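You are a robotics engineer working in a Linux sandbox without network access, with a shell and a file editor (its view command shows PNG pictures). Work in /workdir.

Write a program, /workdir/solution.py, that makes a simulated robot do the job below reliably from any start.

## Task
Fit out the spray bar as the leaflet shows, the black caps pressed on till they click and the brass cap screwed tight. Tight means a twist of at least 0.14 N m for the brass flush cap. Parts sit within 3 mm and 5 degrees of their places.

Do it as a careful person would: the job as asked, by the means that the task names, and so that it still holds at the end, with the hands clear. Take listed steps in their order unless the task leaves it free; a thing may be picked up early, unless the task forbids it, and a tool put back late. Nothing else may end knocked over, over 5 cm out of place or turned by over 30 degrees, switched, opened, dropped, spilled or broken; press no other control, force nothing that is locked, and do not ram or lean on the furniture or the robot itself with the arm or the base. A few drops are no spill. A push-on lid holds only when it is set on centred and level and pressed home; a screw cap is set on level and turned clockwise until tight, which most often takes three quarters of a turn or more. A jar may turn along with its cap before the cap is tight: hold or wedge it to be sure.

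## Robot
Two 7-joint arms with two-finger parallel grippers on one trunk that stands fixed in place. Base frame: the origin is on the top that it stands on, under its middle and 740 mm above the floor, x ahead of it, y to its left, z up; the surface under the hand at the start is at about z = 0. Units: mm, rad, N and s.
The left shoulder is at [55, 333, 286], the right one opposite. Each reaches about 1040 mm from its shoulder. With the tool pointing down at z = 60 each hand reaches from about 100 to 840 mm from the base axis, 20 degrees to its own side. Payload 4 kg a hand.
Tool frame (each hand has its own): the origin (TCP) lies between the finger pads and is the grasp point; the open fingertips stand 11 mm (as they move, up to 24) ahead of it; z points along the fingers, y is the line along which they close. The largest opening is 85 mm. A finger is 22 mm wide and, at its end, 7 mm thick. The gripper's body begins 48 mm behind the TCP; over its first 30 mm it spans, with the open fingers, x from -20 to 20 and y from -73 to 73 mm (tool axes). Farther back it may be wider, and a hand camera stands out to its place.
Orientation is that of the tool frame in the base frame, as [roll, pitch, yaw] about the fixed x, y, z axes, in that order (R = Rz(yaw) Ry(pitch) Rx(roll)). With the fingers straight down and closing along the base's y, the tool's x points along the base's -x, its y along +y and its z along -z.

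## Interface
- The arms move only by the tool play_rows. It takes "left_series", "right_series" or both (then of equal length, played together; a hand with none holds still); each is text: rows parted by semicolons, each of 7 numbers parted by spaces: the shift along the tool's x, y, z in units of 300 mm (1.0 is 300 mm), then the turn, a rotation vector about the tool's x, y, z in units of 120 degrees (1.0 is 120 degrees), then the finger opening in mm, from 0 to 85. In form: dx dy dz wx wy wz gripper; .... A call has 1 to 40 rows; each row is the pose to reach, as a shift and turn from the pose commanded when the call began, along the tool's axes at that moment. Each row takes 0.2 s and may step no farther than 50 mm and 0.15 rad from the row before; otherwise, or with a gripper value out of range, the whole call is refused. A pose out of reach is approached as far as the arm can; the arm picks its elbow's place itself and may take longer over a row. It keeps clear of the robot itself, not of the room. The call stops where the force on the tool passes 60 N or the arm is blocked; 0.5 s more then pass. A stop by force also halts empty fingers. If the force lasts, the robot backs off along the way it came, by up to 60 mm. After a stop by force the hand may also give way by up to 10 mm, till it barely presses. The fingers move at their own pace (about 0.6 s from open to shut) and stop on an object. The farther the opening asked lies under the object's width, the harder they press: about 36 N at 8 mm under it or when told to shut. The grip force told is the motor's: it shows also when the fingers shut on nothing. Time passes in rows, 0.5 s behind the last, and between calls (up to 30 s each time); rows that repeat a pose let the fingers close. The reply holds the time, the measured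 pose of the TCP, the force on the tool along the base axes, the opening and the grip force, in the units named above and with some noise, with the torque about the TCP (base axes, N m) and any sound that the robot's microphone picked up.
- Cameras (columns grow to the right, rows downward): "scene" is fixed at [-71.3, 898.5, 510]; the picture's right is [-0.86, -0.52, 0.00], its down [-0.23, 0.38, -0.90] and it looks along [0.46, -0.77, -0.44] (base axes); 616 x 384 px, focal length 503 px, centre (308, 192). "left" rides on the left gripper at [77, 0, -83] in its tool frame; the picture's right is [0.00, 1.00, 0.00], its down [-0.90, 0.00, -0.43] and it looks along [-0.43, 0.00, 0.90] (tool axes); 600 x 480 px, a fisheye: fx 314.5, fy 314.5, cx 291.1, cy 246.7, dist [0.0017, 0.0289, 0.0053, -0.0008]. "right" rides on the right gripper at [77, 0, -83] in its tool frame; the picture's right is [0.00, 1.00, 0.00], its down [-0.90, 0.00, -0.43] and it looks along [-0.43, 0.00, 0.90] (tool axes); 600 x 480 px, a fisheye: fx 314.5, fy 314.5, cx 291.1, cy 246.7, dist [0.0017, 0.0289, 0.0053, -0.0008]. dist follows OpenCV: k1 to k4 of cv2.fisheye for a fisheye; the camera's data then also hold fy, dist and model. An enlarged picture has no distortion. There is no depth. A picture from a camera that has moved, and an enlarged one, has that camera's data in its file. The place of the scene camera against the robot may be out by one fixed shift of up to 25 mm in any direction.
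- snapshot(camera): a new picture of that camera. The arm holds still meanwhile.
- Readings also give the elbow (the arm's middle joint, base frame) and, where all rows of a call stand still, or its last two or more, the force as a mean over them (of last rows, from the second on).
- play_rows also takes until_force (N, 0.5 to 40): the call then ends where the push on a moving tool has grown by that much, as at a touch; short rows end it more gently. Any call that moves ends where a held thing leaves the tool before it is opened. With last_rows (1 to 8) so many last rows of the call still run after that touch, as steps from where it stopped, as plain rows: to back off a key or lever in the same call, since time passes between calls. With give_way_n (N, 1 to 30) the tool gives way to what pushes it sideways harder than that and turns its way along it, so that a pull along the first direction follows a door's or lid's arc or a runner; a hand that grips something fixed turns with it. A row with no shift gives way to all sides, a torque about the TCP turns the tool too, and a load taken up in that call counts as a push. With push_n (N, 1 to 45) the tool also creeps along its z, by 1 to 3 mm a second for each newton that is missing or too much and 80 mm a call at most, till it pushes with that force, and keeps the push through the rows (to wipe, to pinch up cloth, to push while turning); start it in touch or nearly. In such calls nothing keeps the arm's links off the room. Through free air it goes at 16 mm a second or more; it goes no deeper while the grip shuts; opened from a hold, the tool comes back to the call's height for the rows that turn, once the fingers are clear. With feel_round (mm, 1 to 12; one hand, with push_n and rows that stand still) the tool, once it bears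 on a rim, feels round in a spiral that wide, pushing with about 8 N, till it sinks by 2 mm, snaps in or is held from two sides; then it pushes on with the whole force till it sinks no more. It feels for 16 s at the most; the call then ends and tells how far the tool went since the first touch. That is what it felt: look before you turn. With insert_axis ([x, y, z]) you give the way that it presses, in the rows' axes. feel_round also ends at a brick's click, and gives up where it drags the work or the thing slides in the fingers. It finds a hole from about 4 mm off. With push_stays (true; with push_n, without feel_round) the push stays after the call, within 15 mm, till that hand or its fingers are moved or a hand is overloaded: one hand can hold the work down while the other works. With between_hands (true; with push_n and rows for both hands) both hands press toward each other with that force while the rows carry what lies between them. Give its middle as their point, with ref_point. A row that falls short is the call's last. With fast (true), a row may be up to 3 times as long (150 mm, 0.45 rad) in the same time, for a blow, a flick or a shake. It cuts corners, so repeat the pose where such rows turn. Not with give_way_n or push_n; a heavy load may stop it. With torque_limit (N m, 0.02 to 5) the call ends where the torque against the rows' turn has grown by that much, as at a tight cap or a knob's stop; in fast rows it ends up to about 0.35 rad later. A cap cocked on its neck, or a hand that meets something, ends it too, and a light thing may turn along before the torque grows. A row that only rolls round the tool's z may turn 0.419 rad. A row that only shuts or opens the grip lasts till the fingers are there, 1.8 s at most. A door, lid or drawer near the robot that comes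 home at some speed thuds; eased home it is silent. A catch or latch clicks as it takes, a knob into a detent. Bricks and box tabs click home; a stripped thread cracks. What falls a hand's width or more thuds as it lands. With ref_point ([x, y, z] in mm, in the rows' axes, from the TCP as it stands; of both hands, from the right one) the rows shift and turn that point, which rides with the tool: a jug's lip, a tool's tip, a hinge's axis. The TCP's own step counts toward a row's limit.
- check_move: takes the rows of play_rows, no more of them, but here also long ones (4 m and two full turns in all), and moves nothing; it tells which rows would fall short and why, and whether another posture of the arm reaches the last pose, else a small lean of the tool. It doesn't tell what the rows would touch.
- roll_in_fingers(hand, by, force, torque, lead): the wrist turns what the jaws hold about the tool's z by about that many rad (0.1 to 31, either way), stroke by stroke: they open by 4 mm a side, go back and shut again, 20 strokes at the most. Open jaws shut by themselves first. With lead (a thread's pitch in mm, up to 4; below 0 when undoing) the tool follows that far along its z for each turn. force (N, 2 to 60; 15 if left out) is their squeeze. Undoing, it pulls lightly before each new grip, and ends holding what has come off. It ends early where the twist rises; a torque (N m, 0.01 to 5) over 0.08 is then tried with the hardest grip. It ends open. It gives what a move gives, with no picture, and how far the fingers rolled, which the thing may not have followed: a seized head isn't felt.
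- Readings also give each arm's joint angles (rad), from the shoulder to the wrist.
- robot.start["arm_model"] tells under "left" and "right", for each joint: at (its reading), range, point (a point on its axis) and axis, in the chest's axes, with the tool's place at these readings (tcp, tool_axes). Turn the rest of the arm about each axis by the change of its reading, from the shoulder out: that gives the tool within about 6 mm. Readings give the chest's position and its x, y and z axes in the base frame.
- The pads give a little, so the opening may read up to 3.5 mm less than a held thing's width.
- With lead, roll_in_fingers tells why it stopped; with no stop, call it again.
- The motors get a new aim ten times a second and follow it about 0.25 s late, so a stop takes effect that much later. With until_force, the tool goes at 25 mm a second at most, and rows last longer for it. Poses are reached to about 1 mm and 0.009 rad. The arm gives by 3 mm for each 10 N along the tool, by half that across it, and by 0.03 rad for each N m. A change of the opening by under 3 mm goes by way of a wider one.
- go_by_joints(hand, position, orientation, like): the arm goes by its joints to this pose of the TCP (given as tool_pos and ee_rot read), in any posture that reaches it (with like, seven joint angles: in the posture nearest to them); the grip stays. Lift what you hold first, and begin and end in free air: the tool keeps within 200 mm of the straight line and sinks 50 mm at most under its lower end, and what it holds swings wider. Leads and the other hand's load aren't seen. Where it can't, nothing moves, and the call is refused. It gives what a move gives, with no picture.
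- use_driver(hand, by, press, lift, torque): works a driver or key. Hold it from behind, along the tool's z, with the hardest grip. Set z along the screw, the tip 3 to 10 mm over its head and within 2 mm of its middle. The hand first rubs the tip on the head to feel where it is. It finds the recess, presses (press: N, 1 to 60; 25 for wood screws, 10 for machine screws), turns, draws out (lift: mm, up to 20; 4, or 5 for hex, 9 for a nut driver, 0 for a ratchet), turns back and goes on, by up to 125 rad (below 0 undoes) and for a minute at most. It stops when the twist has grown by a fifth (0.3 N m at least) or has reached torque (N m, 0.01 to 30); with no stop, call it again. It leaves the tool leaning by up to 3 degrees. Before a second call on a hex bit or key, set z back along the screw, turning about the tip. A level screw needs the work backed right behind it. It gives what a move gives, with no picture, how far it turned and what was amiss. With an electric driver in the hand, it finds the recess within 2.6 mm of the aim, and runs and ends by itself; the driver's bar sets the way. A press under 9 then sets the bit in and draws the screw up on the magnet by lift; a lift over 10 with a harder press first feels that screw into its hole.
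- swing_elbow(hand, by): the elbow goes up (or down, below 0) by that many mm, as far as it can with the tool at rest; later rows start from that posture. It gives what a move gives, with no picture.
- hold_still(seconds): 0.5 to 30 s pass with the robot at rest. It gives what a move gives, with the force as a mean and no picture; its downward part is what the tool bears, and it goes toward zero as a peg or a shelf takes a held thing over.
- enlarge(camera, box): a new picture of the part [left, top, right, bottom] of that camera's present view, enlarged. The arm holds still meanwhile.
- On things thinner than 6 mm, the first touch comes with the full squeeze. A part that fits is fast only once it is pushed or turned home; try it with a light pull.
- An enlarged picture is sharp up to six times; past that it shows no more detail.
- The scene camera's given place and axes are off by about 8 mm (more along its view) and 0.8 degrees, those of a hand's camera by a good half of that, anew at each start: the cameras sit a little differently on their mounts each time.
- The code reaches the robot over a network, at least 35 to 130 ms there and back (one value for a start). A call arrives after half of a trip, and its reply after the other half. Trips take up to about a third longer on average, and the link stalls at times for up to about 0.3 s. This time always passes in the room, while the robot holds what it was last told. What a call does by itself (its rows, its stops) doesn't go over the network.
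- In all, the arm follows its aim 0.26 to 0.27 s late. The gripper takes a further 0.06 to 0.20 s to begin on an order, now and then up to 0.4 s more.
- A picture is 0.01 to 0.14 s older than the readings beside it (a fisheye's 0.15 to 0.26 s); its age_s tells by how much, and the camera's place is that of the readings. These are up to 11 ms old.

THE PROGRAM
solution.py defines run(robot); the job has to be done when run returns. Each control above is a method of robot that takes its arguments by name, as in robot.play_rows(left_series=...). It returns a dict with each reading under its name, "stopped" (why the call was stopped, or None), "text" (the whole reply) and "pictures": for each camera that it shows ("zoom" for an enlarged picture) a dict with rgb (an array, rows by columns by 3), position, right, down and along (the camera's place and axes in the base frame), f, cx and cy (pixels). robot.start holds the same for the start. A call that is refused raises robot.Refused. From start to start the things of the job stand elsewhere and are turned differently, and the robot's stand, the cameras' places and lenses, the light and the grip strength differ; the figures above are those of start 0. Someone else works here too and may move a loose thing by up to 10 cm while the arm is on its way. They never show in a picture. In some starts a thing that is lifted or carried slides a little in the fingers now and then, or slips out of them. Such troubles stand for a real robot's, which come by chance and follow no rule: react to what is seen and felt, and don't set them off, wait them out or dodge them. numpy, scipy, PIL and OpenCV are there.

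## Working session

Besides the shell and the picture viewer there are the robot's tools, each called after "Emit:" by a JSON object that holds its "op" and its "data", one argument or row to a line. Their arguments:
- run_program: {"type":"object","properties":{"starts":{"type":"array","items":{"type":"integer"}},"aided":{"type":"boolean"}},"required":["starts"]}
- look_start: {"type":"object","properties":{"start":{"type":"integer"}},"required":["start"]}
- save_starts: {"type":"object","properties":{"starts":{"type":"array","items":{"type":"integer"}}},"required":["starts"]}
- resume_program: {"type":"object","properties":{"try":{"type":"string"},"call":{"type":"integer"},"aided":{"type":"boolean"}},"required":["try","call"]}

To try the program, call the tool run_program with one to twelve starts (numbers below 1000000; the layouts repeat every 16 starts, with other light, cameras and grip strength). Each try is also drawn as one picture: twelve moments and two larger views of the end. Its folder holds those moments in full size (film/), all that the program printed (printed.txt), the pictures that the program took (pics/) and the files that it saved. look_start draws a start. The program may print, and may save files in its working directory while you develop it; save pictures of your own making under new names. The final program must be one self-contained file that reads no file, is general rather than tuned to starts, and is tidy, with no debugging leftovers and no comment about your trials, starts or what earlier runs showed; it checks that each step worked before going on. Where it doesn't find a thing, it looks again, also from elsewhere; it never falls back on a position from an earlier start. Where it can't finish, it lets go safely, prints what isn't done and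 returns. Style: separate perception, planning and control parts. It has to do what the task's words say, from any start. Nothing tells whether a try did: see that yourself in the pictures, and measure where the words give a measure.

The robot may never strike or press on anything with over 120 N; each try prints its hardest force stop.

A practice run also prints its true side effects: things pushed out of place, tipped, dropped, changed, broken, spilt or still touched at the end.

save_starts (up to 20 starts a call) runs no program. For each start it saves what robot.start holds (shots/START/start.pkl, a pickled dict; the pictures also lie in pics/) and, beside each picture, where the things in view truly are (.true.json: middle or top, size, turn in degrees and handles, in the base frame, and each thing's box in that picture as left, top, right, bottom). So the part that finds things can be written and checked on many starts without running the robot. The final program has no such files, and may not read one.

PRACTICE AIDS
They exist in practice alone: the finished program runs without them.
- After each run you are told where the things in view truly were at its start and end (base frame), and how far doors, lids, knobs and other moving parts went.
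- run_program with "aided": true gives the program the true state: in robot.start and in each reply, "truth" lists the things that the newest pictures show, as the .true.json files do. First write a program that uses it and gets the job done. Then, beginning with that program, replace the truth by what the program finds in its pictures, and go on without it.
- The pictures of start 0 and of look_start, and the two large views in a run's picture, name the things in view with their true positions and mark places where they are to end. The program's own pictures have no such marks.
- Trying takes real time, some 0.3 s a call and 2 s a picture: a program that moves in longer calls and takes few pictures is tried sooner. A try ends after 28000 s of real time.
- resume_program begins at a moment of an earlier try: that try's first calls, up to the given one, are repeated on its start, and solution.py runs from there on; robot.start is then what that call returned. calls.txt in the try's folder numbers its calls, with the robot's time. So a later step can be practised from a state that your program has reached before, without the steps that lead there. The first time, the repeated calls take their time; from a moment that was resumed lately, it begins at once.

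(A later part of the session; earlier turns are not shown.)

```bash
cd /workdir; sed -n 500,902p src/2_perception.py
```

```text
    hulls = []
    for piece in shape.pieces:
        pixels = view.project(part.place(piece))
        order = cv2.convexHull(pixels.astype(np.float32), returnPoints=False)[:, 0]
        sides = np.roll(pixels[order], -1, 0) - pixels[order]
        hulls.append((piece[order], pixels[order], np.linalg.norm(sides, axis=1), unit(sides[:, ::-1] * [1, -1])))
    spacing = max(hull[2].sum() for hull in hulls) / count
    local, across, on_outline = [], [], []
    for index, (points, _, lengths, normals) in enumerate(hulls):
        ends = np.r_[0, np.cumsum(lengths)]
        along = np.arange(spacing / 2, ends[-1], spacing)
        k = np.searchsorted(ends, along) - 1
        share = ((along - ends[k]) / lengths[k])[:, None]
        marks = points[k] * (1 - share) + np.roll(points, -1, 0)[k] * share
        pixels = view.project(part.place(marks))
        free = np.ones(len(marks), bool)
        for _, vertices, _, outward in hulls[:index] + hulls[index + 1:]:
            free &= (pixels @ outward.T - (vertices * outward).sum(1)).max(1) > 0
        local.append(marks[free])
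        across.append(normals[k][free])
        on_outline.append(np.full(free.sum(), index >= len(hulls) - len(shape.coloured)))

    eye = (view.place - part.foot) @ frame_along(part.axis)
    for radius, height in shape.rims:
        marks = lathe([(radius, height)], max(12, int(0.6 * count * radius / shape.radius)))
        pixels = view.project(part.place(marks))
        path = marks[:, None] + unit(eye - marks)[:, None] * np.arange(0.8, 36, 0.8)[:, None]
        inner = np.min([(pixels @ outward.T - (vertices * outward).sum(1)).max(1)
                        for _, vertices, _, outward in hulls], axis=0) < -0.7 * view.scale(part.middle)
        free = inner & ~shape.contains(path).any(1)
        local.append(marks[free])
        across.append(unit((np.roll(pixels, 1, 0) - np.roll(pixels, -1, 0))[:, ::-1] * [1, -1])[free])
        on_outline.append(np.zeros(free.sum(), bool))

    local, across, on_outline = np.vstack(local), np.vstack(across), np.concatenate(on_outline)
    points = part.place(local)
    pixels = view.project(points)
    between_pads = np.abs(view.in_tool(points)[:, 1]) < view.opening / 2 - 1
    near_tool = np.linalg.norm(view.in_tool(part.middle)[:2]) < 40 and view.in_tool(part.middle)[2] < 45
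    seen = view.within(pixels, 4) & ((sample(view.fingers, pixels) == 0) | (between_pads & near_tool))
    return Edges(local[seen], pixels[seen], across[seen], on_outline[seen])


def seek_edges(view, kind, edges, reach):
    """For each edge point, how many pixels out along its normal the picture's edge lies, and its strength."""
    pad = 4
    steps = np.arange(-np.ceil(2 * reach) - pad, np.ceil(2 * reach) + pad + 1) / 2
    line = edges.pixels[:, None] + steps[:, None] * edges.across[:, None]
    line = np.clip(line, 0, view.size - 1)
    tone, looks = sample(view.tone, line), sample(view.looks(kind), line)
    contrast = np.linalg.norm(tone[:, pad + 2:-pad + 2] - tone[:, pad - 2:-pad - 2], axis=2)
    fading = np.clip(looks[:, :-2 * pad] - looks[:, 2 * pad:], 0, 1) * edges.on_outline[:, None]
    steps = steps[pad:-pad]
    score = np.sqrt(contrast) * (0.4 + fading) * (1 - 0.25 * (steps / steps[-1]) ** 2)
    row, best = np.arange(len(score)), score[:, 1:-1].argmax(1) + 1
    before, peak, after = (score[row, best + i] for i in (-1, 0, 1))
    fraction = np.clip(0.5 * (before - after) / np.minimum(before - 2 * peak + after, -1e-6), -1, 1)
    strength = ramp(contrast[row, best], 0.03, 0.15) * (peak >= np.maximum(before, after))
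    return steps[best] + fraction / 2, strength


def nudged(part, change):
    """The part shifted by change[:3] and tilted about its middle by change[3:]."""
    axis = unit(frame_along(part.axis) @ np.r_[change[3:], 1])
    return Part(part.kind, part.middle + change[:3] - axis * part.shape.length / 2, axis)


def refine(views, part, prior, reaches=(2.5, 1.6, 1.0, 0.7, 0.6)):
    """Draws a part's edges on to those of the pictures. prior(part) gives what is known
    beforehand, as deviations in units of their spread."""
    for reach in reaches:
        marks = []
        for view in views:
            edges, scale = part_edges(view, part, 70), view.scale(part.middle)
            if len(edges.local):
                offsets, strength = seek_edges(view, part.kind, edges, max(reach * scale, 1.5))
                noise = np.hypot(0.5, 2.0 / scale) * max(1, reach)
                marks.append((view, edges, edges.pixels + offsets[:, None] * edges.across, strength, scale, noise))
        if not marks:
            return part
        start, basis = part, frame_along(part.axis)

        def misfits(change):
            moved = nudged(start, change)
            spin = np.cross(start.axis, moved.axis)
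            axes = turn(spin) @ basis
            return np.concatenate([((v.project(e.local @ axes.T + moved.foot) - target) * e.across).sum(1) / scale
                                   for v, e, target, _, scale, _ in marks] + [prior(moved)])

        change = np.zeros(5)
        base = misfits(change)
        slopes = np.column_stack([(misfits(d) - base) / d.sum() for d in np.diag([0.1] * 3 + [0.005] * 2)])
        noise = np.concatenate([np.full(len(m[3]), m[5]) for m in marks])
        strength = np.concatenate([m[3] for m in marks])
        for _ in range(4):
            errors, weights = (base + slopes @ change)[:len(noise)], np.ones(len(base))
            weights[:len(noise)] = np.sqrt(strength / (1 + (errors / (0.4 * noise)) ** 2)) / noise
            change = -np.linalg.lstsq(slopes * weights[:, None], base * weights, rcond=None)[0]
        part = nudged(start, change)
    return part


def fit_quality(view, part):
    """From 0 to 1: how well the part's edges and its colour agree with the picture."""
    edges, scale = part_edges(view, part, 70), view.scale(part.middle)
    if len(edges.local) < 20:
        return 0.0
    offsets, strength = seek_edges(view, part.kind, edges, max(1.0 * scale, 2.5))
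    on_edge = np.mean(strength * ramp(np.abs(offsets), max(0.7 * scale, 1.6), max(0.3 * scale, 0.8)))
    body = view.cover([part.place(piece) for piece in part.shape.coloured]) & (view.fingers == 0)
    coloured = view.looks(part.kind)[body].mean() if body.any() else 0.0
    return float(on_edge * ramp(coloured, 0.15, 0.6))


def slide_on_to_colour(view, part, reach):
    """The pixel shift that lays the part best on its colour, and how well it lies there."""
    scale = view.scale(part.middle)
    half = 2 * int(part.shape.length + reach)
    grid = np.dstack(np.meshgrid(*[np.arange(-half, half + 1)] * 2))
    centre = view.project(part.middle)
    picture = sample((view.looks(part.kind) - 0.5) * (view.fingers == 0), centre + grid * scale / 2)
    size = 4 * int(part.shape.length) + 1
    body = np.zeros((size, size), np.uint8)
    for piece in part.shape.coloured:
        pixels = (view.project(part.place(piece)) - centre) * 2 / scale + size // 2
        cv2.fillConvexPoly(body, cv2.convexHull(pixels.round().astype(np.int32)), 1)
    pattern = (1.6 * body - 0.6 * cv2.dilate(body, disc(5))).astype(np.float32)
    scores = cv2.matchTemplate(picture.astype(np.float32), pattern, cv2.TM_CCORR)
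    _, best, _, at = cv2.minMaxLoc(scores)
    return (np.array(at) - (len(scores) - 1) / 2) * scale / 2, 2 * best / np.abs(pattern).sum()


def slide_on_to_edges(view, part, reach):
    """The pixel shift that lays the part's outline and rims best on edges, and how well they lie there."""
    edges, scale = part_edges(view, part, 40), view.scale(part.middle)
    if len(edges.pixels) < 10:
        return np.zeros(2), 0.0
    shifts = shift_grid(reach * scale, 0.6 * scale)
    scores = view.edge_scores(edges.pixels, edges.across, shifts)
    return shifts[scores.argmax()], scores.max()


def resting_prior(start, height_spread, tilt_spread):
    """A part keeps the height and the slope of the resting pose that it started from."""
    def prior(part):
        if abs(start.axis[2]) > 0.9:
            tilt = (part.axis - start.axis)[:2]
        else:
            tilt = (part.axis - start.axis)[2:] / 3
        return np.r_[(part.middle - start.middle) / [30, 30, height_spread], tilt / tilt_spread]
    return prior


def fit_resting_part(view, kind, spot, floor=0.0, reach=14):
    """The best fit of a part that rests near the spot at about the floor's height."""
    poses = [part.moved(np.eye(3), UP * floor) for part in resting_poses(kind, spot, np.arange(16) * np.pi / 8)]
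    fits = []
    for slide, lying_starts in ((slide_on_to_colour, 6), (slide_on_to_edges, 3)):
        starts = []
        for part in poses:
            shift, score = slide(view, part, reach)
            moved = view.on_plane(view.project(part.middle) + shift, part.middle[2]) - part.middle
            starts.append((score, part.moved(np.eye(3), moved)))
        best = max(score for score, _ in starts)
        for score, start in starts[:2] + sorted(starts[2:], key=lambda s: -s[0])[:lying_starts]:
            if score > best - 0.25:
                part = refine([view], start, resting_prior(start, 3.0, 0.01))
                fits.append(Fit(part, fit_quality(view, part)))
    return likeliest(fits)


def likeliest(fits):
    """The best of the fits; parts mostly stand upright."""
    return max(fits, key=lambda fit: fit.quality + 0.06 * (fit.part.axis[2] > 0.9))


def fit_held_part(view, expected):
    """The fit of a part between the pads, which may have slid or swung from where it is expected."""
    tool = view.tool_rotation

    def prior(part):
        shift, tilt = (part.middle - expected.middle) @ tool, (part.axis - expected.axis) @ tool
        return np.r_[shift[[0, 2]] / 2.5, view.in_tool(part.middle)[1] / 0.5, tilt[1] / 0.01, tilt[[0, 2]] / 0.1]

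    starts = []
    for swing in np.radians([0, -8, 8, -17, 17, -28, 28, -40, 40]):
        axis = turn(tool[:, 1] * swing) @ expected.axis
        part = Part(expected.kind, expected.middle - axis * expected.shape.length / 2, axis)
        shift, score = slide_on_to_colour(view, part, 10)
        ray = view.rays(view.project(part.middle) + shift)
        across = ray * ((part.middle - view.place) @ ray) + view.place - part.middle
        starts.append((score, part.moved(np.eye(3), tool[:, [0, 2]] @ (across @ tool)[[0, 2]])))
    fits = []
    for start in [expected] + [part for _, part in sorted(starts, key=lambda s: -s[0])[:3]]:
        part = refine([view], start, prior, (1.5, 1.2, 1.0, 0.7, 0.6, 0.5))
        fits.append(Fit(part, fit_quality(view, part)))
    best = max(fits, key=lambda fit: fit.quality)
    return fits[0] if fits[0].quality > best.quality - 0.03 else best


def two_view_fit(views, part, floors):
    """The part as all the views place it; it is set on a floor if it plainly rests there."""
    def loose(other):
        return np.r_[(other.middle - part.middle) / 10, (other.axis - part.axis) / 0.15]

    free = refine(views, part, loose) if len(views) > 1 else part
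    if min(fit_quality(view, free) for view in views) < PLAIN_FIT - 0.15:
        free = part
    rests = [rest.moved(np.eye(3), UP * floor) for floor in floors
             for rest in resting_poses(part.kind, free.middle, [bearing_of(free.axis)])
             if rest.axis @ free.axis > np.cos(0.12)]
    rest = min(rests, key=lambda rest: abs(rest.middle[2] - free.middle[2]), default=None)
    first, last = (unit(free.middle - view.place) for view in (views[0], views[-1]))
    doubt = 3.5 if first @ last < np.cos(0.2) else 9.0
    if rest is None or (abs(free.middle[2] - rest.middle[2]) > doubt and free.lowest() > 0):
        return free
    on_ray = views[-1].on_plane(views[-1].project(free.middle), rest.middle[2])
    rest = rest.moved(np.eye(3), on_ray - rest.middle)
    return refine(views[-1:], rest, resting_prior(rest, 0.03, 0.001), (2.0, 1.0, 0.6))


def locate(views, kinds, spot, floors):
    """The fit of the part near the spot: found in the last view, made exact with all of them."""
    best = likeliest([fit_resting_part(views[-1], kind, spot, floor) for kind in kinds for floor in floors])
    return Fit(two_view_fit(views, best.part, floors), best.quality)


def sight_held_part(view, expected):
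    """The part between the pads as it appears, and the ray to it; None if it can't be made out."""
    fit = fit_held_part(view, expected)
    if fit.quality < PLAIN_FIT - 0.1:
        return None, None
    axis = expected.axis if fit.part.axis @ expected.axis > np.cos(0.06) else fit.part.axis
    middle = fit.part.middle
    return Part(expected.kind, middle - axis * expected.shape.length / 2, axis), unit(middle - view.place)


def gauge_held_part(view, expected):
    """A part that has been gripped but not lifted, so that its height is known, and by how much
    the picture overstates its distance."""
    part, ray = sight_held_part(view, expected)
    if part is None:
        return expected, 0.0
    excess = float(np.clip((part.middle - expected.middle)[2] / ray[2], -3.5, 3.5))
    return part.moved(np.eye(3), -excess * ray), excess


def follow_held_part(view, expected, excess):
    """Where the part between the pads now is, or None if it can't be made out.

    The picture tells its distance poorly, so that is kept unless the part has plainly slid.
    """
    part, ray = sight_held_part(view, expected)
    if part is None:
        return None
    shift = part.middle - expected.middle
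    along = shift @ ray
    has_slid = np.linalg.norm(shift - along * ray) > 0.7 or abs(along - excess) > 2.5
    return part.moved(np.eye(3), -(excess if has_slid else along) * ray)


def fit_on_port(view, expected):
    """The fit of a part that should stand on a port: its place is known better than its height."""
    def prior(part):
        return np.r_[(part.foot - expected.foot) / [0.15, 0.15, 4.0], part.axis[:2] / 0.02]

    parts = [refine([view], expected.moved(np.eye(3), UP * lift), prior) for lift in (0, 4, 9)]
    return max((Fit(part, fit_quality(view, part)) for part in parts), key=lambda fit: fit.quality)


def is_seated(fit, highest):
    """Whether the part shows on its port, upright and low enough. Black on grey makes the faintest edges."""
    plain = fit.quality > PLAIN_FIT - 0.15 * (fit.part.shape is QUICK_CAP)
    return plain and fit.part.foot[2] < highest + 2.2 and fit.part.axis[2] > np.cos(0.08)


# ---- What is known about the table ----

def lookalikes(kind):
    """The kinds that a wide picture may mistake for each other."""
    golden = ("yellow tip", "brass cap")
    return golden if kind in golden else (kind,)


def apart(a, b):
    return np.linalg.norm((a.middle - b.middle)[:2])


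class Scene:
    """The bar, the things around it, the loose parts and the parts that have been fitted.

    `bars` holds the bar as each hand finds it; the two differ a little.
    """

    def __init__(self):
        self.bar, self.leaflet, self.table = None, None, None
        self.bars = {}
        self.wall, self.racks = [], []
        self.loose = {}
        self.false_alarms = []
        self.fitted = [[] for _ in range(6)]

    def furniture(self):
        solids = [rack_solid(*pose) for pose in self.racks] + ROBOT_SOLIDS
        if self.leaflet is not None:
            solids.append(leaflet_solid(*self.leaflet))
        return solids

    def solids(self, but_part=None, but_port=None):
        solids = self.furniture() + self.wall + [part.solid for part in self.loose if part is not but_part]
        if self.bar is not None:
            solids += [self.bar.body, self.bar.inlet] + self.bar.feet
            for k in range(6):
                if k != but_port:
                    solids += [self.bar.ports[k]] + [part.solid for part in self.fitted[k]]
        return solids

    def floors(self, part):
        """The heights of the surfaces on which a part that was seen about there may rest."""
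        tops = [(rack_solid(*pose), z) for pose in self.racks for z in RACK_HEIGHTS]
        tops += [(solid, solid.high[2]) for solid in [self.bar.body] + self.bar.feet]
        tops += [(solid, z) for solid in self.bar.ports for z in (SEATS[part.shape].rest, SEATS[part.shape].entry)]
        x, y = part.middle[:2]
        return [0.0] + [z for solid, z in tops if solid.distance(np.array([[x, y, solid.low[2] + 3]]))[0] < 3]

    def port_under(self, part):
        """The port on which the part has been set, or None."""
        seated = part.axis[2] > np.cos(0.08) and part.foot[2] < SEATS[part.shape].rest + 3
        return next((k for k in range(6) if seated and np.linalg.norm((self.bar.port(k) - part.foot)[:2]) < 4), None)

    def find_tall_things(self, views):
        leaflet = find_leaflet(views)
        if leaflet is not None:
            far_edge = find_far_edge(views, leaflet)
            self.leaflet, self.wall, self.table = leaflet, [wall_solid(*far_edge)], find_table(views, far_edge)

    def survey(self, views):
        """Finds the leaflet, the wall, the racks and the parts anew."""
        for view in views:
            view.remount(view.camera.mount)
        self.find_tall_things(views)
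        self.racks = []
        self.racks = find_racks(views, self.furniture() + [self.bar.body])
        self.false_alarms = []
        for view in views:
            self.update_parts(view)

    def furniture_has_moved(self, view):
        hidden_by = [solid.vertices for solid in ROBOT_SOLIDS]
        spine = corners(np.linspace(-108, 108, 12), (-4, 4), (min(RACK_HEIGHTS),))
        surfaces = [spine @ about_z(a).T + [x, y, 0] for x, y, a in self.racks]
        if self.leaflet is not None:
            x, y, a = self.leaflet
            surfaces.append(corners(np.linspace(-195, 195, 14), (12,), (20,)) @ about_z(a).T + [x, y, 0])
        return any(has_moved(view, surface, hidden_by) for surface in surfaces)

    def usable_pixels(self, view):
        """For each kind, the pixels in which nothing known could be mistaken for it."""
        hiding = ROBOT_SOLIDS + [part.solid for stack in self.fitted for part in stack]
        if self.leaflet is not None:
            hiding = hiding + [leaflet_solid(*self.leaflet)]
        usable = dict.fromkeys(SHAPES, view.open_pixels([solid.vertices for solid in hiding], 4))
        brass = view.cover([solid.vertices for solid in self.bar.ports + [self.bar.inlet]], 3)
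        dark = view.cover([solid.vertices for solid in self.bar.feet + [self.bar.tube]], 1)
        for kind, mask in (("brass cap", brass), ("yellow tip", brass), ("black cap", dark)):
            usable[kind] = usable[kind] & ~mask
        return usable

    def is_plausible(self, part):
        on_table = self.table is None or self.table.distance(part.middle[None])[0] < -40
        return on_table and not any(apart(part, alarm) < 15 and alarm.kind == part.kind for alarm in self.false_alarms)

    def update_parts(self, view):
        """Merges what a wide picture shows into the loose parts, each kept with its likely error."""
        def error(part):
            ray = part.middle - view.place
            return 0.01 * np.linalg.norm(ray) / unit(ray)[2] ** 2

        usable = self.usable_pixels(view)
        blocked = view.cover([self.bar.body.vertices] + [rack_solid(*pose).vertices for pose in self.racks])
        spotted = [part for part in spot_parts(view, usable)
                   if self.is_plausible(part) and has_table_around(view, part, usable["black cap"] & ~blocked)]
        for known, known_error in list(self.loose.items()):
            twins = [part for part in spotted if part.kind in lookalikes(known.kind)
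                     and apart(part, known) < 14 + error(known) + known_error]
            if twins:
                twin = min(twins, key=lambda part: apart(part, known))
                spotted.remove(twin)
                if error(twin) < 1.2 * known_error or apart(twin, known) > 4 + 2 * error(twin):
                    self.replace(known, twin, error(twin))
            elif error(known) < 8:
                pixels = view.project(known.solid.vertices)
                if sample((usable[known.kind] & ~blocked).astype(np.float32), pixels).min() > 0.99:
                    del self.loose[known]
        self.loose.update({part: error(part) for part in spotted})

    def replace(self, old, new, error):
        self.loose.pop(old, None)
        self.loose[new] = error

    def dismiss(self, part):
        self.loose.pop(part, None)
        self.false_alarms.append(part)
```

```bash
cd /workdir; sed -n 1,400p src/4_control.py
```

```text
# ======================================================================================
# Control: the arms and the job
# ======================================================================================

class Trouble(Exception):
    """An attempt went wrong in a way that a fresh look may mend."""


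class GiveUp(Exception):
    """The job can't be taken further."""


WIDE_OPEN, HOLD_TOLERANCE = 85.0, 3.0
AXIAL_STIFFNESS = 3.3
AIMED_TWIST, SURE_TWIST = 1.75 * TIGHT_TWIST, 1.3 * TIGHT_TWIST
TWISTING_STEP, TORQUE_NOISE = 0.012, 0.025
ELBOW_UP = [0, 0.3, 0, 1.5, 0, 1.3, 1.57]


def has_clicked(reply):
    return any(sound in (reply.get("heard") or "") for sound in ("snap", "click"))


class Arm:
    """One arm with its gripper and camera. `held` is the part in its fingers, in the tool frame."""

    def __init__(self, robot, hand, readings):
        self.robot, self.hand, self.readings = robot, hand, readings
        self.camera = Camera(robot.start["pictures"][hand])
        self.other = None
        self.grip, self.held, self.held_width, self.held_excess = WIDE_OPEN, None, 0.0, 0.0
        self.offset, self.stations = np.zeros(3), []
        self.snags = []

    def read(self, name):
        return np.array(self.readings[f"{self.hand}_{name}"], float)

    @property
    def pose(self):
        """The tool's pose, in the same terms as the pictures of its camera."""
        return Pose.of(self.read("tool_pos") + self.offset, Rotation.from_euler("xyz", self.read("ee_rot")).as_matrix())

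    @property
    def width(self):
        return float(self.read("grip_width"))

    def has_hold(self):
        return self.held is not None and abs(self.width - self.held_width) < HOLD_TOLERANCE

    def outline(self):
        pose = self.pose
        return [block @ pose.rotation.T + pose.position for block in finger_blocks(self.width) + HAND_BLOCKS]

    def series(self, poses):
        """The poses as rows; a turn that passes half a circle is carried on the same way round."""
        start, rows, spin = self.pose, [], np.zeros(3)
        for pose in poses:
            shift = (pose.position - start.position) @ start.rotation
            short = Rotation.from_matrix(start.rotation.T @ pose.rotation).as_rotvec()
            spin = min(short, short - 2 * np.pi * unit(short), key=lambda v: np.linalg.norm(v - spin))
            rows.append(" ".join(f"{value:.6f}" for value in (*shift / 300, *spin / np.radians(120), self.grip)))
        return {f"{self.hand}_series": "; ".join(rows)}

    def play(self, poses, **options):
        """Plays the poses as rows and returns the last reply."""
        while True:
            start = self.pose
            count = next((i for i, pose in enumerate(poses[:40]) if start.angle_to(pose) > 2.9), 40)
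            try:
                reply = self.robot.play_rows(**self.series(poses[:count]), **options)
            except self.robot.Refused as refusal:
                raise Trouble(f"a move was refused: {refusal}") from refusal
            self.readings.update(reply)
            poses = poses[count:]
            if self.held is not None and not self.has_hold():
                raise Trouble(f"the {self.held.kind} slipped out of the fingers")
            if reply["stopped"] or not poses:
                return reply

    def move(self, way, **options):
        """Follows the way to its end, or raises Trouble. After a bump, the hand backs off and notes the place."""
        start = self.pose
        reply = self.play(way + way[-1:], **options)
        pose, tolerance = self.pose, 6 + 0.015 * np.linalg.norm(way[-1].position - start.position)
        if np.linalg.norm(pose.position - way[-1].position) <= tolerance and pose.angle_to(way[-1]) <= 0.04:
            return
        if reply["stopped"] and "until_force" not in options:
            path = [start] + way
            reached = int(np.argmin([remoteness(pose, step) for step in path]))
            self.snags.append(path[min(reached + 1, len(way))])
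            self.play(line(pose, path[max(reached - 2, 0)], 20))
        raise Trouble(f"the {self.hand} hand did not get there: {reply['stopped'] or 'out of reach'}")

    def head_for(self, goal):
        """Goes straight to a pose in free air, turning the way that the last joint allows."""
        self.play(line(self.pose, goal, whole_turn=wound_yaw(self.hand, goal) - self.wound_yaw()))

    def line_up(self, goal):
        """Goes to a near pose and corrects until the tool stands closely over it."""
        for _ in range(3):
            reply = self.play(line(self.pose, goal, 5), until_force=5)
            if reply["stopped"] or np.linalg.norm((self.pose.position - goal.position)[:2]) < 0.45:
                return

    def rise(self, by, direction=UP):
        goal = self.pose.shifted(direction * by)
        reply = self.play(line(self.pose, goal, 25))
        if reply["stopped"] or np.linalg.norm(self.pose.position - goal.position) > 15:
            raise Trouble(f"the {self.hand} hand did not come up: {reply['stopped'] or 'out of reach'}")

    def is_held_down(self):
        """Whether what the fingers hold withstands a light pull."""
        return bool(self.play(line(self.pose, self.pose.raised(8), 2), until_force=8)["stopped"])

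    def twist_up_to(self, aim):
        """Turns clockwise, seen from above: slowly until the twist grows, then in small held steps until
        it reaches the aim or proves to be slack. Returns the most twist that was measured for sure."""
        self.play(rolled(self.pose, 0.7, 0.02), torque_limit=aim / 2)
        twists, borne = [], 0.0
        for count in range(50):
            self.play(rolled(self.pose, TWISTING_STEP, TWISTING_STEP)[1:] * 3)
            twists.append(self.read("wrist_torque")[2])
            borne = max(borne, sum(twists[-4:]) / 4, twists[-1] - 3 * TORQUE_NOISE)
            if borne >= aim or (count >= 8 and borne < aim / 4):
                break
        return borne

        self.grip = min(opening, WIDE_OPEN)
        self.play([self.pose])

    def let_go(self, opening):
        self.held = None
        self.set_grip(opening)

    def reaches(self, poses):
        """Whether the poses keep off known snags and the robot finds that it can pass through them."""
        if any(remoteness(pose, snag) < 25 for pose in poses for snag in self.snags):
            return False
        every = -(-len(poses) // 40)
        try:
            return "fall short" not in self.robot.check_move(**self.series(poses[::-every][::-1]))["text"]
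        except self.robot.Refused:
            return False

    def is_contorted(self):
        joints = self.read("joint angles")
        askew = joints[0] + SIDE[self.hand] * posture(self.hand, self.pose).bearing
        return max(abs(askew), abs(joints[2]), abs(joints[4])) > 1.5

    def raise_elbow(self):
        if abs(self.read("joint angles")[2]) > 0.7:
            self.readings.update(self.robot.swing_elbow(hand=self.hand, by=200))

    def wound_yaw(self):
        """The tool's yaw, with the whole turns that the last joint tells."""
        near = posture(self.hand, self.pose).bearing + SIDE[self.hand] * (np.pi - self.read("joint angles")[6])
        return near + wrap(self.pose.yaw - near)

    def go_by_joints(self, pose):
        angles = Rotation.from_matrix(pose.rotation).as_euler("xyz")
        self.readings.update(self.robot.go_by_joints(
            hand=self.hand, position=pose.position.tolist(), orientation=angles.tolist(), like=ELBOW_UP))

    def _view(self, picture):
        view = View(picture, self.camera, self.width, self.other.outline())
        self.offset = view.tool_position - self.read("tool_pos")
        self.stations.append((view.tool_rotation, view.given_place - self.read("tool_pos")))
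        return view

    def look_around(self, reply=None):
        """A wide picture: a new one, or the one in a reply that is at hand."""
        picture = (reply or self.robot.snapshot(camera=self.hand))["pictures"][self.hand]
        if len(self.camera.table_tints) < 4:
            self.camera.learn_table(picture["rgb"])
        return self._view(picture)

    def look_at(self, point, radius):
        """An enlarged picture of the space within the radius of the point."""
        pose = self.pose
        sight = self.camera.sight(pose.position, pose.rotation)
        half = np.clip(radius * sight.scale(point), 50, 200)
        centre = np.clip(sight.project(point), half, self.camera.size - half)
        box = [int(value) for value in (*(centre - half), *(centre + half))]
        return self._view(self.robot.enlarge(camera=self.hand, box=box)["pictures"]["zoom"])


Task = namedtuple("Task", "arm grasp placing")


class Job:
    """Works through the leaflet, checking each step before the next."""

    SPARE_ATTEMPTS, MOST_SETBACKS, MOST_SEARCHES, MOST_STROKES = 20, 3, 4, 24

    def __init__(self, robot):
        self.robot, readings = robot, dict(robot.start)
        self.arms = {hand: Arm(robot, hand, readings) for hand in SIDE}
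        self.arms["left"].other, self.arms["right"].other = self.arms["right"], self.arms["left"]
        self.scene = Scene()
        self.active = None
        self.surveys, self.searches = 0, 0
        self.setbacks, self.failed_grasps = [], []
        self.twist = 0.0

    def run(self):
        self.persist(self.get_ready)
        views = self.persist(self.look_for_bar)
        for arm in (self.active, self.active.other):
            self.persist(self.calibrate, arm)
        self.scene.survey(views)
        for step in STEPS[:-1]:
            self.do_step(step)
        self.persist(self.fit_flush_cap)

    def persist(self, action, *arguments, attempts=4):
        for _ in range(attempts):
            try:
                return action(*arguments)
            except Trouble as trouble:
                self.recover(trouble)
        raise GiveUp(f"{action.__name__} failed {attempts} times")

    def unfinished(self):
        missing = [f"{kind} on port {port + 1}" for step in STEPS for port, kind in self.open_ports(step).items()]
        return missing + ([] if self.twist >= TIGHT_TWIST else ["tightening the brass cap"])

    # ---- Getting about ----

    def get_ready(self):
        """Finds the leaflet and the wall, if need be by turning the hands on the spot. Then lifts
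        both hands over everything and brings them home, the outer one first."""
        arms = sorted(self.arms.values(), key=lambda arm: -SIDE[arm.hand] * arm.pose.position[1])
        views = [arm.look_around(self.robot.start) for arm in arms]
        self.scene.find_tall_things(views)
        for yaw, arm in product((np.pi / 2, np.pi), arms):
            if self.scene.leaflet is None:
                arm.head_for(Pose(arm.pose.position, SIDE[arm.hand] * yaw).at_height(CRUISING_HEIGHT))
                views.append(arm.look_around())
                self.scene.find_tall_things(views)
        for arm in arms:
            arm.play(line(arm.pose, arm.pose.at_height(CRUISING_HEIGHT)))
            arm.head_for(home(arm.hand, self.scene.wall))
            self.straighten(arm)

    def use(self, arm):
        """Sends the other arm home, so that only one is over the table."""
        if self.active is not None and self.active is not arm:
            self.park(self.active)
        self.active = arm
        return arm

    def park(self, arm):
        """Brings the hand home; a contorted arm gets there without turning its last joint."""
        goal = home(arm.hand, self.scene.wall)
        arm.raise_elbow()
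        if arm.is_contorted():
            swung = posture(arm.hand, goal).bearing - posture(arm.hand, arm.pose).bearing
            self.travel(arm, Pose(goal.position, arm.pose.yaw + swung))
            self.straighten(arm)
        self.travel(arm, goal)
        self.straighten(arm)

    def straighten(self, arm):
        """Brings the elbow of an arm that is at home up again, if it has strayed."""
        if arm.is_contorted():
            try:
                arm.go_by_joints(home(arm.hand, self.scene.wall))
            except self.robot.Refused as refusal:
                print(f"The {arm.hand} elbow stays where it is: {refusal}")

    def find_way(self, arm, goal, beyond=(), routes=()):
        """A clear way to the goal that the robot confirms along with the poses beyond it, or None."""
        points = tool_skin(arm.held_width if arm.held is not None else max(arm.width, arm.grip), arm.held)
        for way in islice(ways(arm.hand, arm.pose, goal, points, self.scene.solids(), routes), 4):
            if arm.reaches(way + list(beyond)):
                return way
        return None

    def travel(self, arm, goal):
        way = self.find_way(arm, goal)
        if way is None:
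            raise Trouble(f"no clear way for the {arm.hand} hand")
        arm.move(way)

    def travel_to_any(self, arm, goals, most=6):
        for goal in islice(goals, most):
            way = self.find_way(arm, goal)
            if way is not None:
                arm.move(way)
                return True
        return False

    def recover(self, trouble):
        """Frees the hand after a failed attempt and looks at what is under it."""
        print(f"Trying again: {trouble}")
        arm = self.active
        if arm is None:
            return
        try:
            self.free(arm)
            if arm.pose.position[2] < 230:
                arm.play(line(arm.pose, arm.pose.at_height(230), 25))
            if arm.is_contorted():
                self.park(arm)
            if arm.hand in self.scene.bars:
                self.scene.update_parts(arm.look_around())
        except Trouble as further:
            print(f"While recovering: {further}")

    def free(self, arm):
        """Lifts the hand off the work and puts down what it holds, unless that is stuck fast."""
        if arm.has_hold() and arm.pose.position[2] < 150:
            if arm.play(line(arm.pose, arm.pose.at_height(150), 5), until_force=15)["stopped"]:
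                arm.held = None
        if arm.has_hold():
            self.put_down(arm)
        arm.let_go(max(arm.width + 6, 24))
        if arm.pose.position[2] < 150:
            arm.play(line(arm.pose, arm.pose.at_height(150), 25))

    # ---- Looking ----

    def look_over_table(self):
        """Wide pictures of the whole table from both hands."""
        views = []
        round_, self.surveys = self.surveys, self.surveys + 1
        for arm in sorted(self.arms.values(), key=lambda arm: arm is not self.active):
            self.use(arm).grip = WIDE_OPEN
            for pose in survey_poses(arm.hand, round_, self.scene.wall):
                if self.travel_to_any(arm, [pose, pose.shifted([30, 0, 0])]):
                    views.append(arm.look_around())
        if not views:
            raise Trouble("no view of the table")
        return views

    def look_for_bar(self):
        views = self.look_over_table()
        self.scene.find_tall_things(views)
        self.scene.bar = find_bar(views)
        if self.scene.bar is None:
            raise Trouble("the bar was not seen")
        return views

    def survey(self):
        self.scene.survey(self.look_over_table())

    def calibrate(self, arm):
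        """Finds how the arm's camera sits and where the ports are for this arm."""
        self.use(arm).grip = WIDE_OPEN
        views, bar = [], self.scene.bar
        for point, height, over, yaws in calibration_sights(bar):
            if self.travel_to_any(arm, viewpoints(arm.hand, point, arm.pose, self.scene.solids(), height, over, yaws)):
                views.append(arm.look_at(point, 155 if height > 100 else 110))
        if len(views) < 4:
            raise Trouble("too few views of the bar")
        if not self.scene.bars:
            bar = orient_bar(views, calibrate(views, bar, range(1, FLUSH_PORT))[1])
            if bar is None:
                raise Trouble("the ends of the bar can't be told apart")
        mount, bar, misfit = calibrate(views, bar, range(FLUSH_PORT))
        if misfit > 0.8:
            raise Trouble("the views of the bar disagree")
        arm.camera.learn_place(arm.stations)
        arm.camera.mount, self.scene.bar, self.scene.bars[arm.hand] = mount, bar, bar

    def examine(self, part, arm):
        """Goes over the part and locates it closely. Returns it with the picture."""
        scene = self.scene
        # From straight above, a black cap's glossy sides mirror the table.
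        over = -10 if part.shape is QUICK_CAP else 70
        for arm in (arm, arm.other):
            self.use(arm).grip = 50.0
            if self.travel_to_any(arm, viewpoints(arm.hand, part.middle, arm.pose, scene.solids(), 140, over)):
                break
        else:
            raise Trouble(f"no view of a {part.kind}")
        wide = arm.look_around()
        if scene.furniture_has_moved(wide):
            self.survey()
            return None, None
        scene.update_parts(wide)
        near = [p for p in scene.loose if p.kind in lookalikes(part.kind) and apart(p, part) < 40]
        if not near:
            raise Trouble(f"a {part.kind} is no longer where it was")
        part = min(near, key=lambda p: apart(p, part))
        view = arm.look_at(part.middle, 40)
        fit = locate([view], lookalikes(part.kind), part.middle, scene.floors(part))
        if fit.quality < PLAIN_FIT - 0.15:
            scene.dismiss(part)
            raise Trouble(f"what looked like a {part.kind} is none")
        scene.replace(part, fit.part, 1.0)
        return fit.part, view

    # ---- One step of the leaflet ----

    def open_ports(self, step):
        return {port: kind for port, kind in step.items() if all(p.kind != kind for p in self.scene.fitted[port])}
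```

```bash
cd /workdir; sed -n 400,730p src/4_control.py
```

```text
        return {port: kind for port, kind in step.items() if all(p.kind != kind for p in self.scene.fitted[port])}

    def do_step(self, step):
        attempts = 2 * len(step) + self.SPARE_ATTEMPTS
        while self.open_ports(step):
            attempts -= 1
            if attempts < 0:
                raise GiveUp("too many attempts failed")
            try:
                self.fit_next(self.open_ports(step))
                if not self.open_ports(step) and FLUSH_PORT not in step:
                    self.inspect()
            except Trouble as trouble:
                self.recover(trouble)

    def choose(self, kinds):
        """The part to take next, or None: best one on the active hand's side that has given no trouble."""
        def troubles(part):
            return sum(apart(part, other) < 20 for other in self.setbacks)

        def cost(part):
            switch = hand_for(part.middle, self.active.hand) != self.active.hand
            off_bar = np.linalg.norm(part.middle - self.scene.bar.origin)
            return 2 * troubles(part) + switch + 4 * (part.kind not in kinds) + off_bar / 1000

        def worth_a_look(part):
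            doubtful = self.scene.loose[part] > 1.0 and any(kind in kinds for kind in lookalikes(part.kind))
            return (part.kind in kinds or doubtful) and troubles(part) < self.MOST_SETBACKS

        return min(filter(worth_a_look, self.scene.loose), key=cost, default=None)

    def fit_next(self, open_ports):
        self.active.raise_elbow()
        if self.active.is_contorted():
            self.park(self.active)
        part = self.choose(set(open_ports.values()))
        if part is None:
            self.search(open_ports)
            return
        self.setbacks.append(part)
        part, view = self.examine(part, self.arms[hand_for(part.middle, self.active.hand)])
        ports = [port for port, kind in open_ports.items() if part is not None and kind == part.kind]
        if not ports:
            return
        port = self.scene.port_under(part)
        if port in ports and part.shape is not QUICK_CAP:
            del self.scene.loose[part]
            self.book(self.active, part.kind, port)
            return
        arm, grasp, placing = self.pick(part, view, ports)
        if port in ports and arm.is_held_down():
            self.leave(arm, port)
        else:
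            arm.rise(CARRYING_HEIGHT / np.sqrt(grasp.way_out[2]), grasp.way_out)
            if placing.port is None:
                if is_square(arm.held):
                    self.check_held(arm)
                self.put_down(arm, ports)
            else:
                self.place(arm, ports)
        self.setbacks.pop()

    def search(self, open_ports):
        """Looks for missing parts: all over the table, then on the ports, where one may have dropped in."""
        self.searches += 1
        if self.searches > self.MOST_SEARCHES:
            raise GiveUp(f"no {' or '.join(sorted(set(open_ports.values())))} was found")
        self.setbacks, self.failed_grasps = [], []
        for arm in self.arms.values():
            arm.snags.clear()
        self.survey()
        arm = self.active
        for port, kind in open_ports.items():
            part = self.scene.bars[arm.hand].seated(kind, port)
            if self.choose({kind}) is None and \
                    self.travel_to_any(arm, viewpoints(arm.hand, part.middle, arm.pose, self.scene.solids(), 70, 0)):
                fit = fit_on_port(arm.look_at(part.middle, 32), part)
                if fit.quality > PLAIN_FIT:
                    self.scene.loose[fit.part] = 1.0

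    def plan(self, part, ports):
        """An arm, a grasp and a placing for the part, and the way to it. If it can't go on to a
        port from where it lies, the task is to put it down in a better way first."""
        poses_now, failed = {hand: arm.pose for hand, arm in self.arms.items()}, list(self.failed_grasps)
        for grasp, placing in tasks(part, poses_now, self.active.hand, self.scene, ports, failed):
            arm = self.use(self.arms[grasp.hand])
            arm.grip = grasp.opening
            lifted = backed_off(grasp, 80)
            onward = arc(arm.hand, lifted, placing.pose.raised(70)) + [placing.pose]
            way = self.find_way(arm, backed_off(grasp, OVER_GRASP), [grasp.pose] * 3 + [lifted] + onward)
            if way is not None:
                return Task(arm, grasp, placing), way
            failed.append(grasp)
        raise Trouble(f"no way to take a {part.kind}")

    def approach(self, part, view, ports):
        """Brings a hand over the part and has a last look at it. Returns the task and the part."""
        for _ in range(3):
            task, way = self.plan(part, ports)
            self.failed_grasps.append(task.grasp)
            task.arm.move(way)
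            close = task.arm.look_at(part.middle, 32)
            views = [view, close] if view.camera is close.camera else [close]
            fit = locate(views, [part.kind], part.middle, self.scene.floors(part))
            if fit.quality < PLAIN_FIT - 0.15:
                raise Trouble(f"the {part.kind} is not under the hand")
            self.scene.replace(part, fit.part, 1.0)
            if np.linalg.norm(fit.part.middle - part.middle) < 4 and fit.part.axis @ part.axis > np.cos(0.2):
                return task, fit.part
            self.failed_grasps.pop()
            part = fit.part
        raise Trouble(f"the {part.kind} could not be located")

    def pick(self, part, view, ports):
        """Grips the part and finds how it sits in the fingers. A grasp counts as failed until it holds."""
        task, part = self.approach(part, view, ports)
        arm, grasp, square = task.arm, task.grasp, is_square(task.grasp.held)
        pose = grasp_on(grasp, part)
        above = pose.shifted(grasp.way_out * (OVER_GRASP - 6))
        arm.move(line(arm.pose, above) + line(above, pose, 5), until_force=5)
        arm.set_grip(0.0)
        if abs(arm.width - grasp.width) > HOLD_TOLERANCE if square else arm.width < 8:
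            arm.set_grip(grasp.opening)
            raise Trouble(f"the fingers missed the {part.kind}")
        self.failed_grasps.pop()
        del self.scene.loose[part]
        arm.held, arm.held_width = arm.pose.to_tool(part), grasp.width if square else arm.width
        if square:
            view = arm.look_at(part.middle, 28)
            part, arm.held_excess = gauge_held_part(view, arm.pose.to_room(centred(arm.pose.to_tool(part))))
            arm.held = centred(arm.pose.to_tool(part))
        return task

    def check_held(self, arm):
        """Looks at the held part. Tells whether it has swung in the fingers."""
        view = arm.look_at(arm.pose.to_room(arm.held).middle, 28)
        expected = arm.pose.to_room(arm.held)
        part = follow_held_part(view, expected, arm.held_excess)
        if part is None:
            raise Trouble(f"the {expected.kind} does not sit in the fingers as it should")
        arm.held = centred(arm.pose.to_tool(part))
        return part.axis @ expected.axis < np.cos(0.12)

    def put_down(self, arm, ports=()):
        """Puts the held part down on a free place, from where it can be taken to one of the ports."""
        for laying in islice(layings(arm.hand, arm.held, arm.held_width, arm.pose, self.scene, ports), 6):
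            way = self.find_way(arm, laying.pose.raised(OVER_GRASP + 15), [laying.pose])
            if way is not None:
                arm.move(way)
                arm.play(line(arm.pose, laying.pose.raised(-1), 4), until_force=4)
                part = arm.pose.to_room(arm.held)
                arm.let_go(arm.held_width + 12)
                self.scene.loose[part] = 5.0
                arm.rise(60)
                return
        raise Trouble(f"no place to put the {arm.held.kind} down")

    def place(self, arm, ports):
        """Carries the held part to one of the ports and seats it."""
        placing = self.carry(arm, ports)
        clicked = self.seat(arm, placing)
        if arm.held.shape is QUICK_CAP and not clicked:
            self.press_home(arm)
        self.leave(arm, placing.port)

    def leave(self, arm, port):
        """Lets go of a part that has been seated, and checks it."""
        part = self.book(arm, arm.held.kind, port)
        arm.let_go(arm.held_width + 9)
        arm.rise(50)
        self.check_port(arm, port, arm.look_at(part.middle, 32))

    def book(self, arm, kind, port):
        self.scene.fitted[port].append(self.scene.bars[arm.hand].seated(kind, port))
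        self.searches = 0
        return self.scene.fitted[port][-1]

    def carry(self, arm, ports):
        """Brings the held part upright over a port, with its place in the fingers known."""
        for _ in range(4):
            for placing in islice(placings(arm.hand, arm.held, arm.held_width, arm.pose, self.scene, ports), 8):
                goal = over_entry(placing.pose, arm.held)
                way = self.find_way(arm, goal, [placing.pose], low_routes(arm.pose, goal, arm.held, self.scene.bar))
                if way is not None:
                    break
            else:
                raise Trouble(f"no way to bring the {arm.held.kind} on to a port")
            arm.move(way)
            if not self.check_held(arm):
                return placing
        raise Trouble(f"the {arm.held.kind} keeps swinging in the fingers")

    def seat(self, arm, placing):
        """Lowers the held part on to its seat, feeling for it where it catches. Tells whether it clicked."""
        seat, bar = SEATS[arm.held.shape], self.scene.bars[arm.hand]

        def aim(z):
            return Pose.putting(arm.held.foot, bar.port(placing.port, z), placing.pose.yaw, swing(arm.held))

        def height():
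            return arm.pose.to_room(arm.held).foot[2]

        def lower(start):
            end = start.raised(seat.rest - 2 - height())
            return arm.play(line(arm.pose, start, 3) + line(start, end, 3), until_force=9)

        def feel():
            down = (-UP @ arm.pose.rotation).round(4).tolist()
            return arm.play([arm.pose] * 2, push_n=9, feel_round=3, insert_axis=down)

        for _ in range(3):
            arm.line_up(aim(seat.entry + 2.5))
            for action in (lambda: lower(aim(height())), feel, lambda: lower(arm.pose), feel):
                reply = action()
                if height() < catching_height(arm.held, arm.held_width):
                    return has_clicked(reply)
            arm.rise(seat.clear + OVER_ENTRY - height())
            self.check_held(arm)
        raise Trouble(f"the {arm.held.kind} would not go on to port {placing.port + 1}")

    @staticmethod
    def press_home(arm):
        """Presses the held cap down till it clicks, or till it withstands a light pull."""
        for push in (22, 30, 38):
            reply = arm.play(line(arm.pose, arm.pose.raised(-push / AXIAL_STIFFNESS), 2), until_force=push)
            if has_clicked(reply):
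                return
            pulled = arm.pose.raised(max(arm.read("force")[2], 0) / AXIAL_STIFFNESS + 2)
            arm.play(line(arm.pose, pulled, 1) + [pulled] * 2)
            if arm.read("force")[2] < -3:
                return
        raise Trouble("the black cap did not click")

    def check_port(self, arm, port, view, highest=None):
        """Checks the top part on a port, with a second look before it is given up as loose."""
        part = self.scene.bars[arm.hand].seated(self.scene.fitted[port][-1].kind, port)
        highest = highest or SEATS[part.shape].rest
        fit = fit_on_port(view, part)
        yaws = arm.pose.yaw + np.radians([-70, 70, -110, 110, 180])
        if not is_seated(fit, highest) and \
                self.travel_to_any(arm, viewpoints(arm.hand, part.middle, arm.pose, self.scene.solids(), 70, 0, yaws)):
            fit = fit_on_port(arm.look_at(part.middle, 32), part)
        if not is_seated(fit, highest):
            self.scene.fitted[port].pop()
            if fit.quality > 0.1:
                self.scene.loose[fit.part] = 1.0
            raise Trouble(f"the {part.kind} does not sit on port {port + 1}")

    def inspect(self):
        """Looks once more at all the parts of a step."""
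        arm = self.active
        for ports in ((3, 4), (0, 1, 2)):
            point = self.scene.bar.port(np.mean(ports), 75)
            if not self.travel_to_any(arm, viewpoints(arm.hand, point, arm.pose, self.scene.solids(), 80, 10)):
                raise Trouble("no view of the bar")
            view = arm.look_at(point, 70)
            for port in ports:
                self.check_port(arm, port, view)

    # ---- The brass cap ----

    def fit_flush_cap(self):
        """Sets the brass cap on, screws it tight and sees that it has gone right down."""
        self.do_step(STEPS[-1])
        arm, start = self.reach_flush_cap()
        twist = self.screw(arm, start)
        arm.rise(50)
        cap = self.scene.fitted[FLUSH_PORT][-1]
        self.check_port(arm, FLUSH_PORT, arm.look_at(cap.middle, 32), SEATS[FLUSH_CAP].home)
        if twist < SURE_TWIST:
            raise Trouble("the brass cap did not come tight")
        self.twist = twist

    def reach_flush_cap(self):
        """Brings open fingers round the brass cap. Returns the arm and the pose at which a stroke starts."""
        for arm in (self.active, self.active.other):
            for start in screwing_poses(arm.hand, self.scene):
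                self.use(arm).grip = SCREWING_OPENING
                stroke = [start] + line(start, Pose(start.position, start.yaw - STROKE))
                way = self.find_way(arm, start.raised(40), stroke)
                if way is not None:
                    arm.move(way)
                    arm.move(line(arm.pose, start, 5), until_force=5)
                    return arm, start
        raise Trouble("no way to turn the brass cap")

    def screw(self, arm, start):
        """Runs the cap down with a light grip and, where that meets resistance or has long met none,
        goes on slowly with the hardest. Returns the twist that the cap has borne."""
        firmly, twist = False, 0.0
        for stroke in range(self.MOST_STROKES):
            arm.set_grip(0.0 if firmly else 2 * FLUSH_CAP.radius - 5)
            if abs(arm.width - 2 * FLUSH_CAP.radius) > HOLD_TOLERANCE:
                self.scene.fitted[FLUSH_PORT].clear()
                raise Trouble("the brass cap is not between the fingers")
            if firmly:
                twist, firmly = arm.twist_up_to(AIMED_TWIST), False
            else:
                reply = arm.play(rolled(arm.pose.raised(-0.7), STROKE, 0.25), torque_limit=0.08)
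                firmly = bool(reply["stopped"]) or stroke > self.MOST_STROKES / 2
            arm.set_grip(SCREWING_OPENING)
            if twist >= SURE_TWIST:
                break
            arm.move(rolled(arm.pose.at_height(start.position[2]), wrap(arm.pose.yaw - start.yaw), 0.4))
        return twist

    def withdraw(self):
        """Leaves both hands empty and clear of the work."""
        arm = self.active
        if arm is not None:
            try:
                self.free(arm)
                self.park(arm)
            except (Trouble, self.robot.Refused) as trouble:
                print(f"While withdrawing: {trouble}")


def run(robot):
    job = Job(robot)
    try:
        job.run()
    except (GiveUp, Trouble, robot.Refused) as reason:
        print(f"Stopping: {reason}.")
    job.withdraw()
    missing = job.unfinished()
    if missing:
        print("Not done: " + ", ".join(missing) + ".")
    else:
        print(f"The spray bar is fitted out; the brass cap took a twist of {job.twist:.2f} N m.")
```

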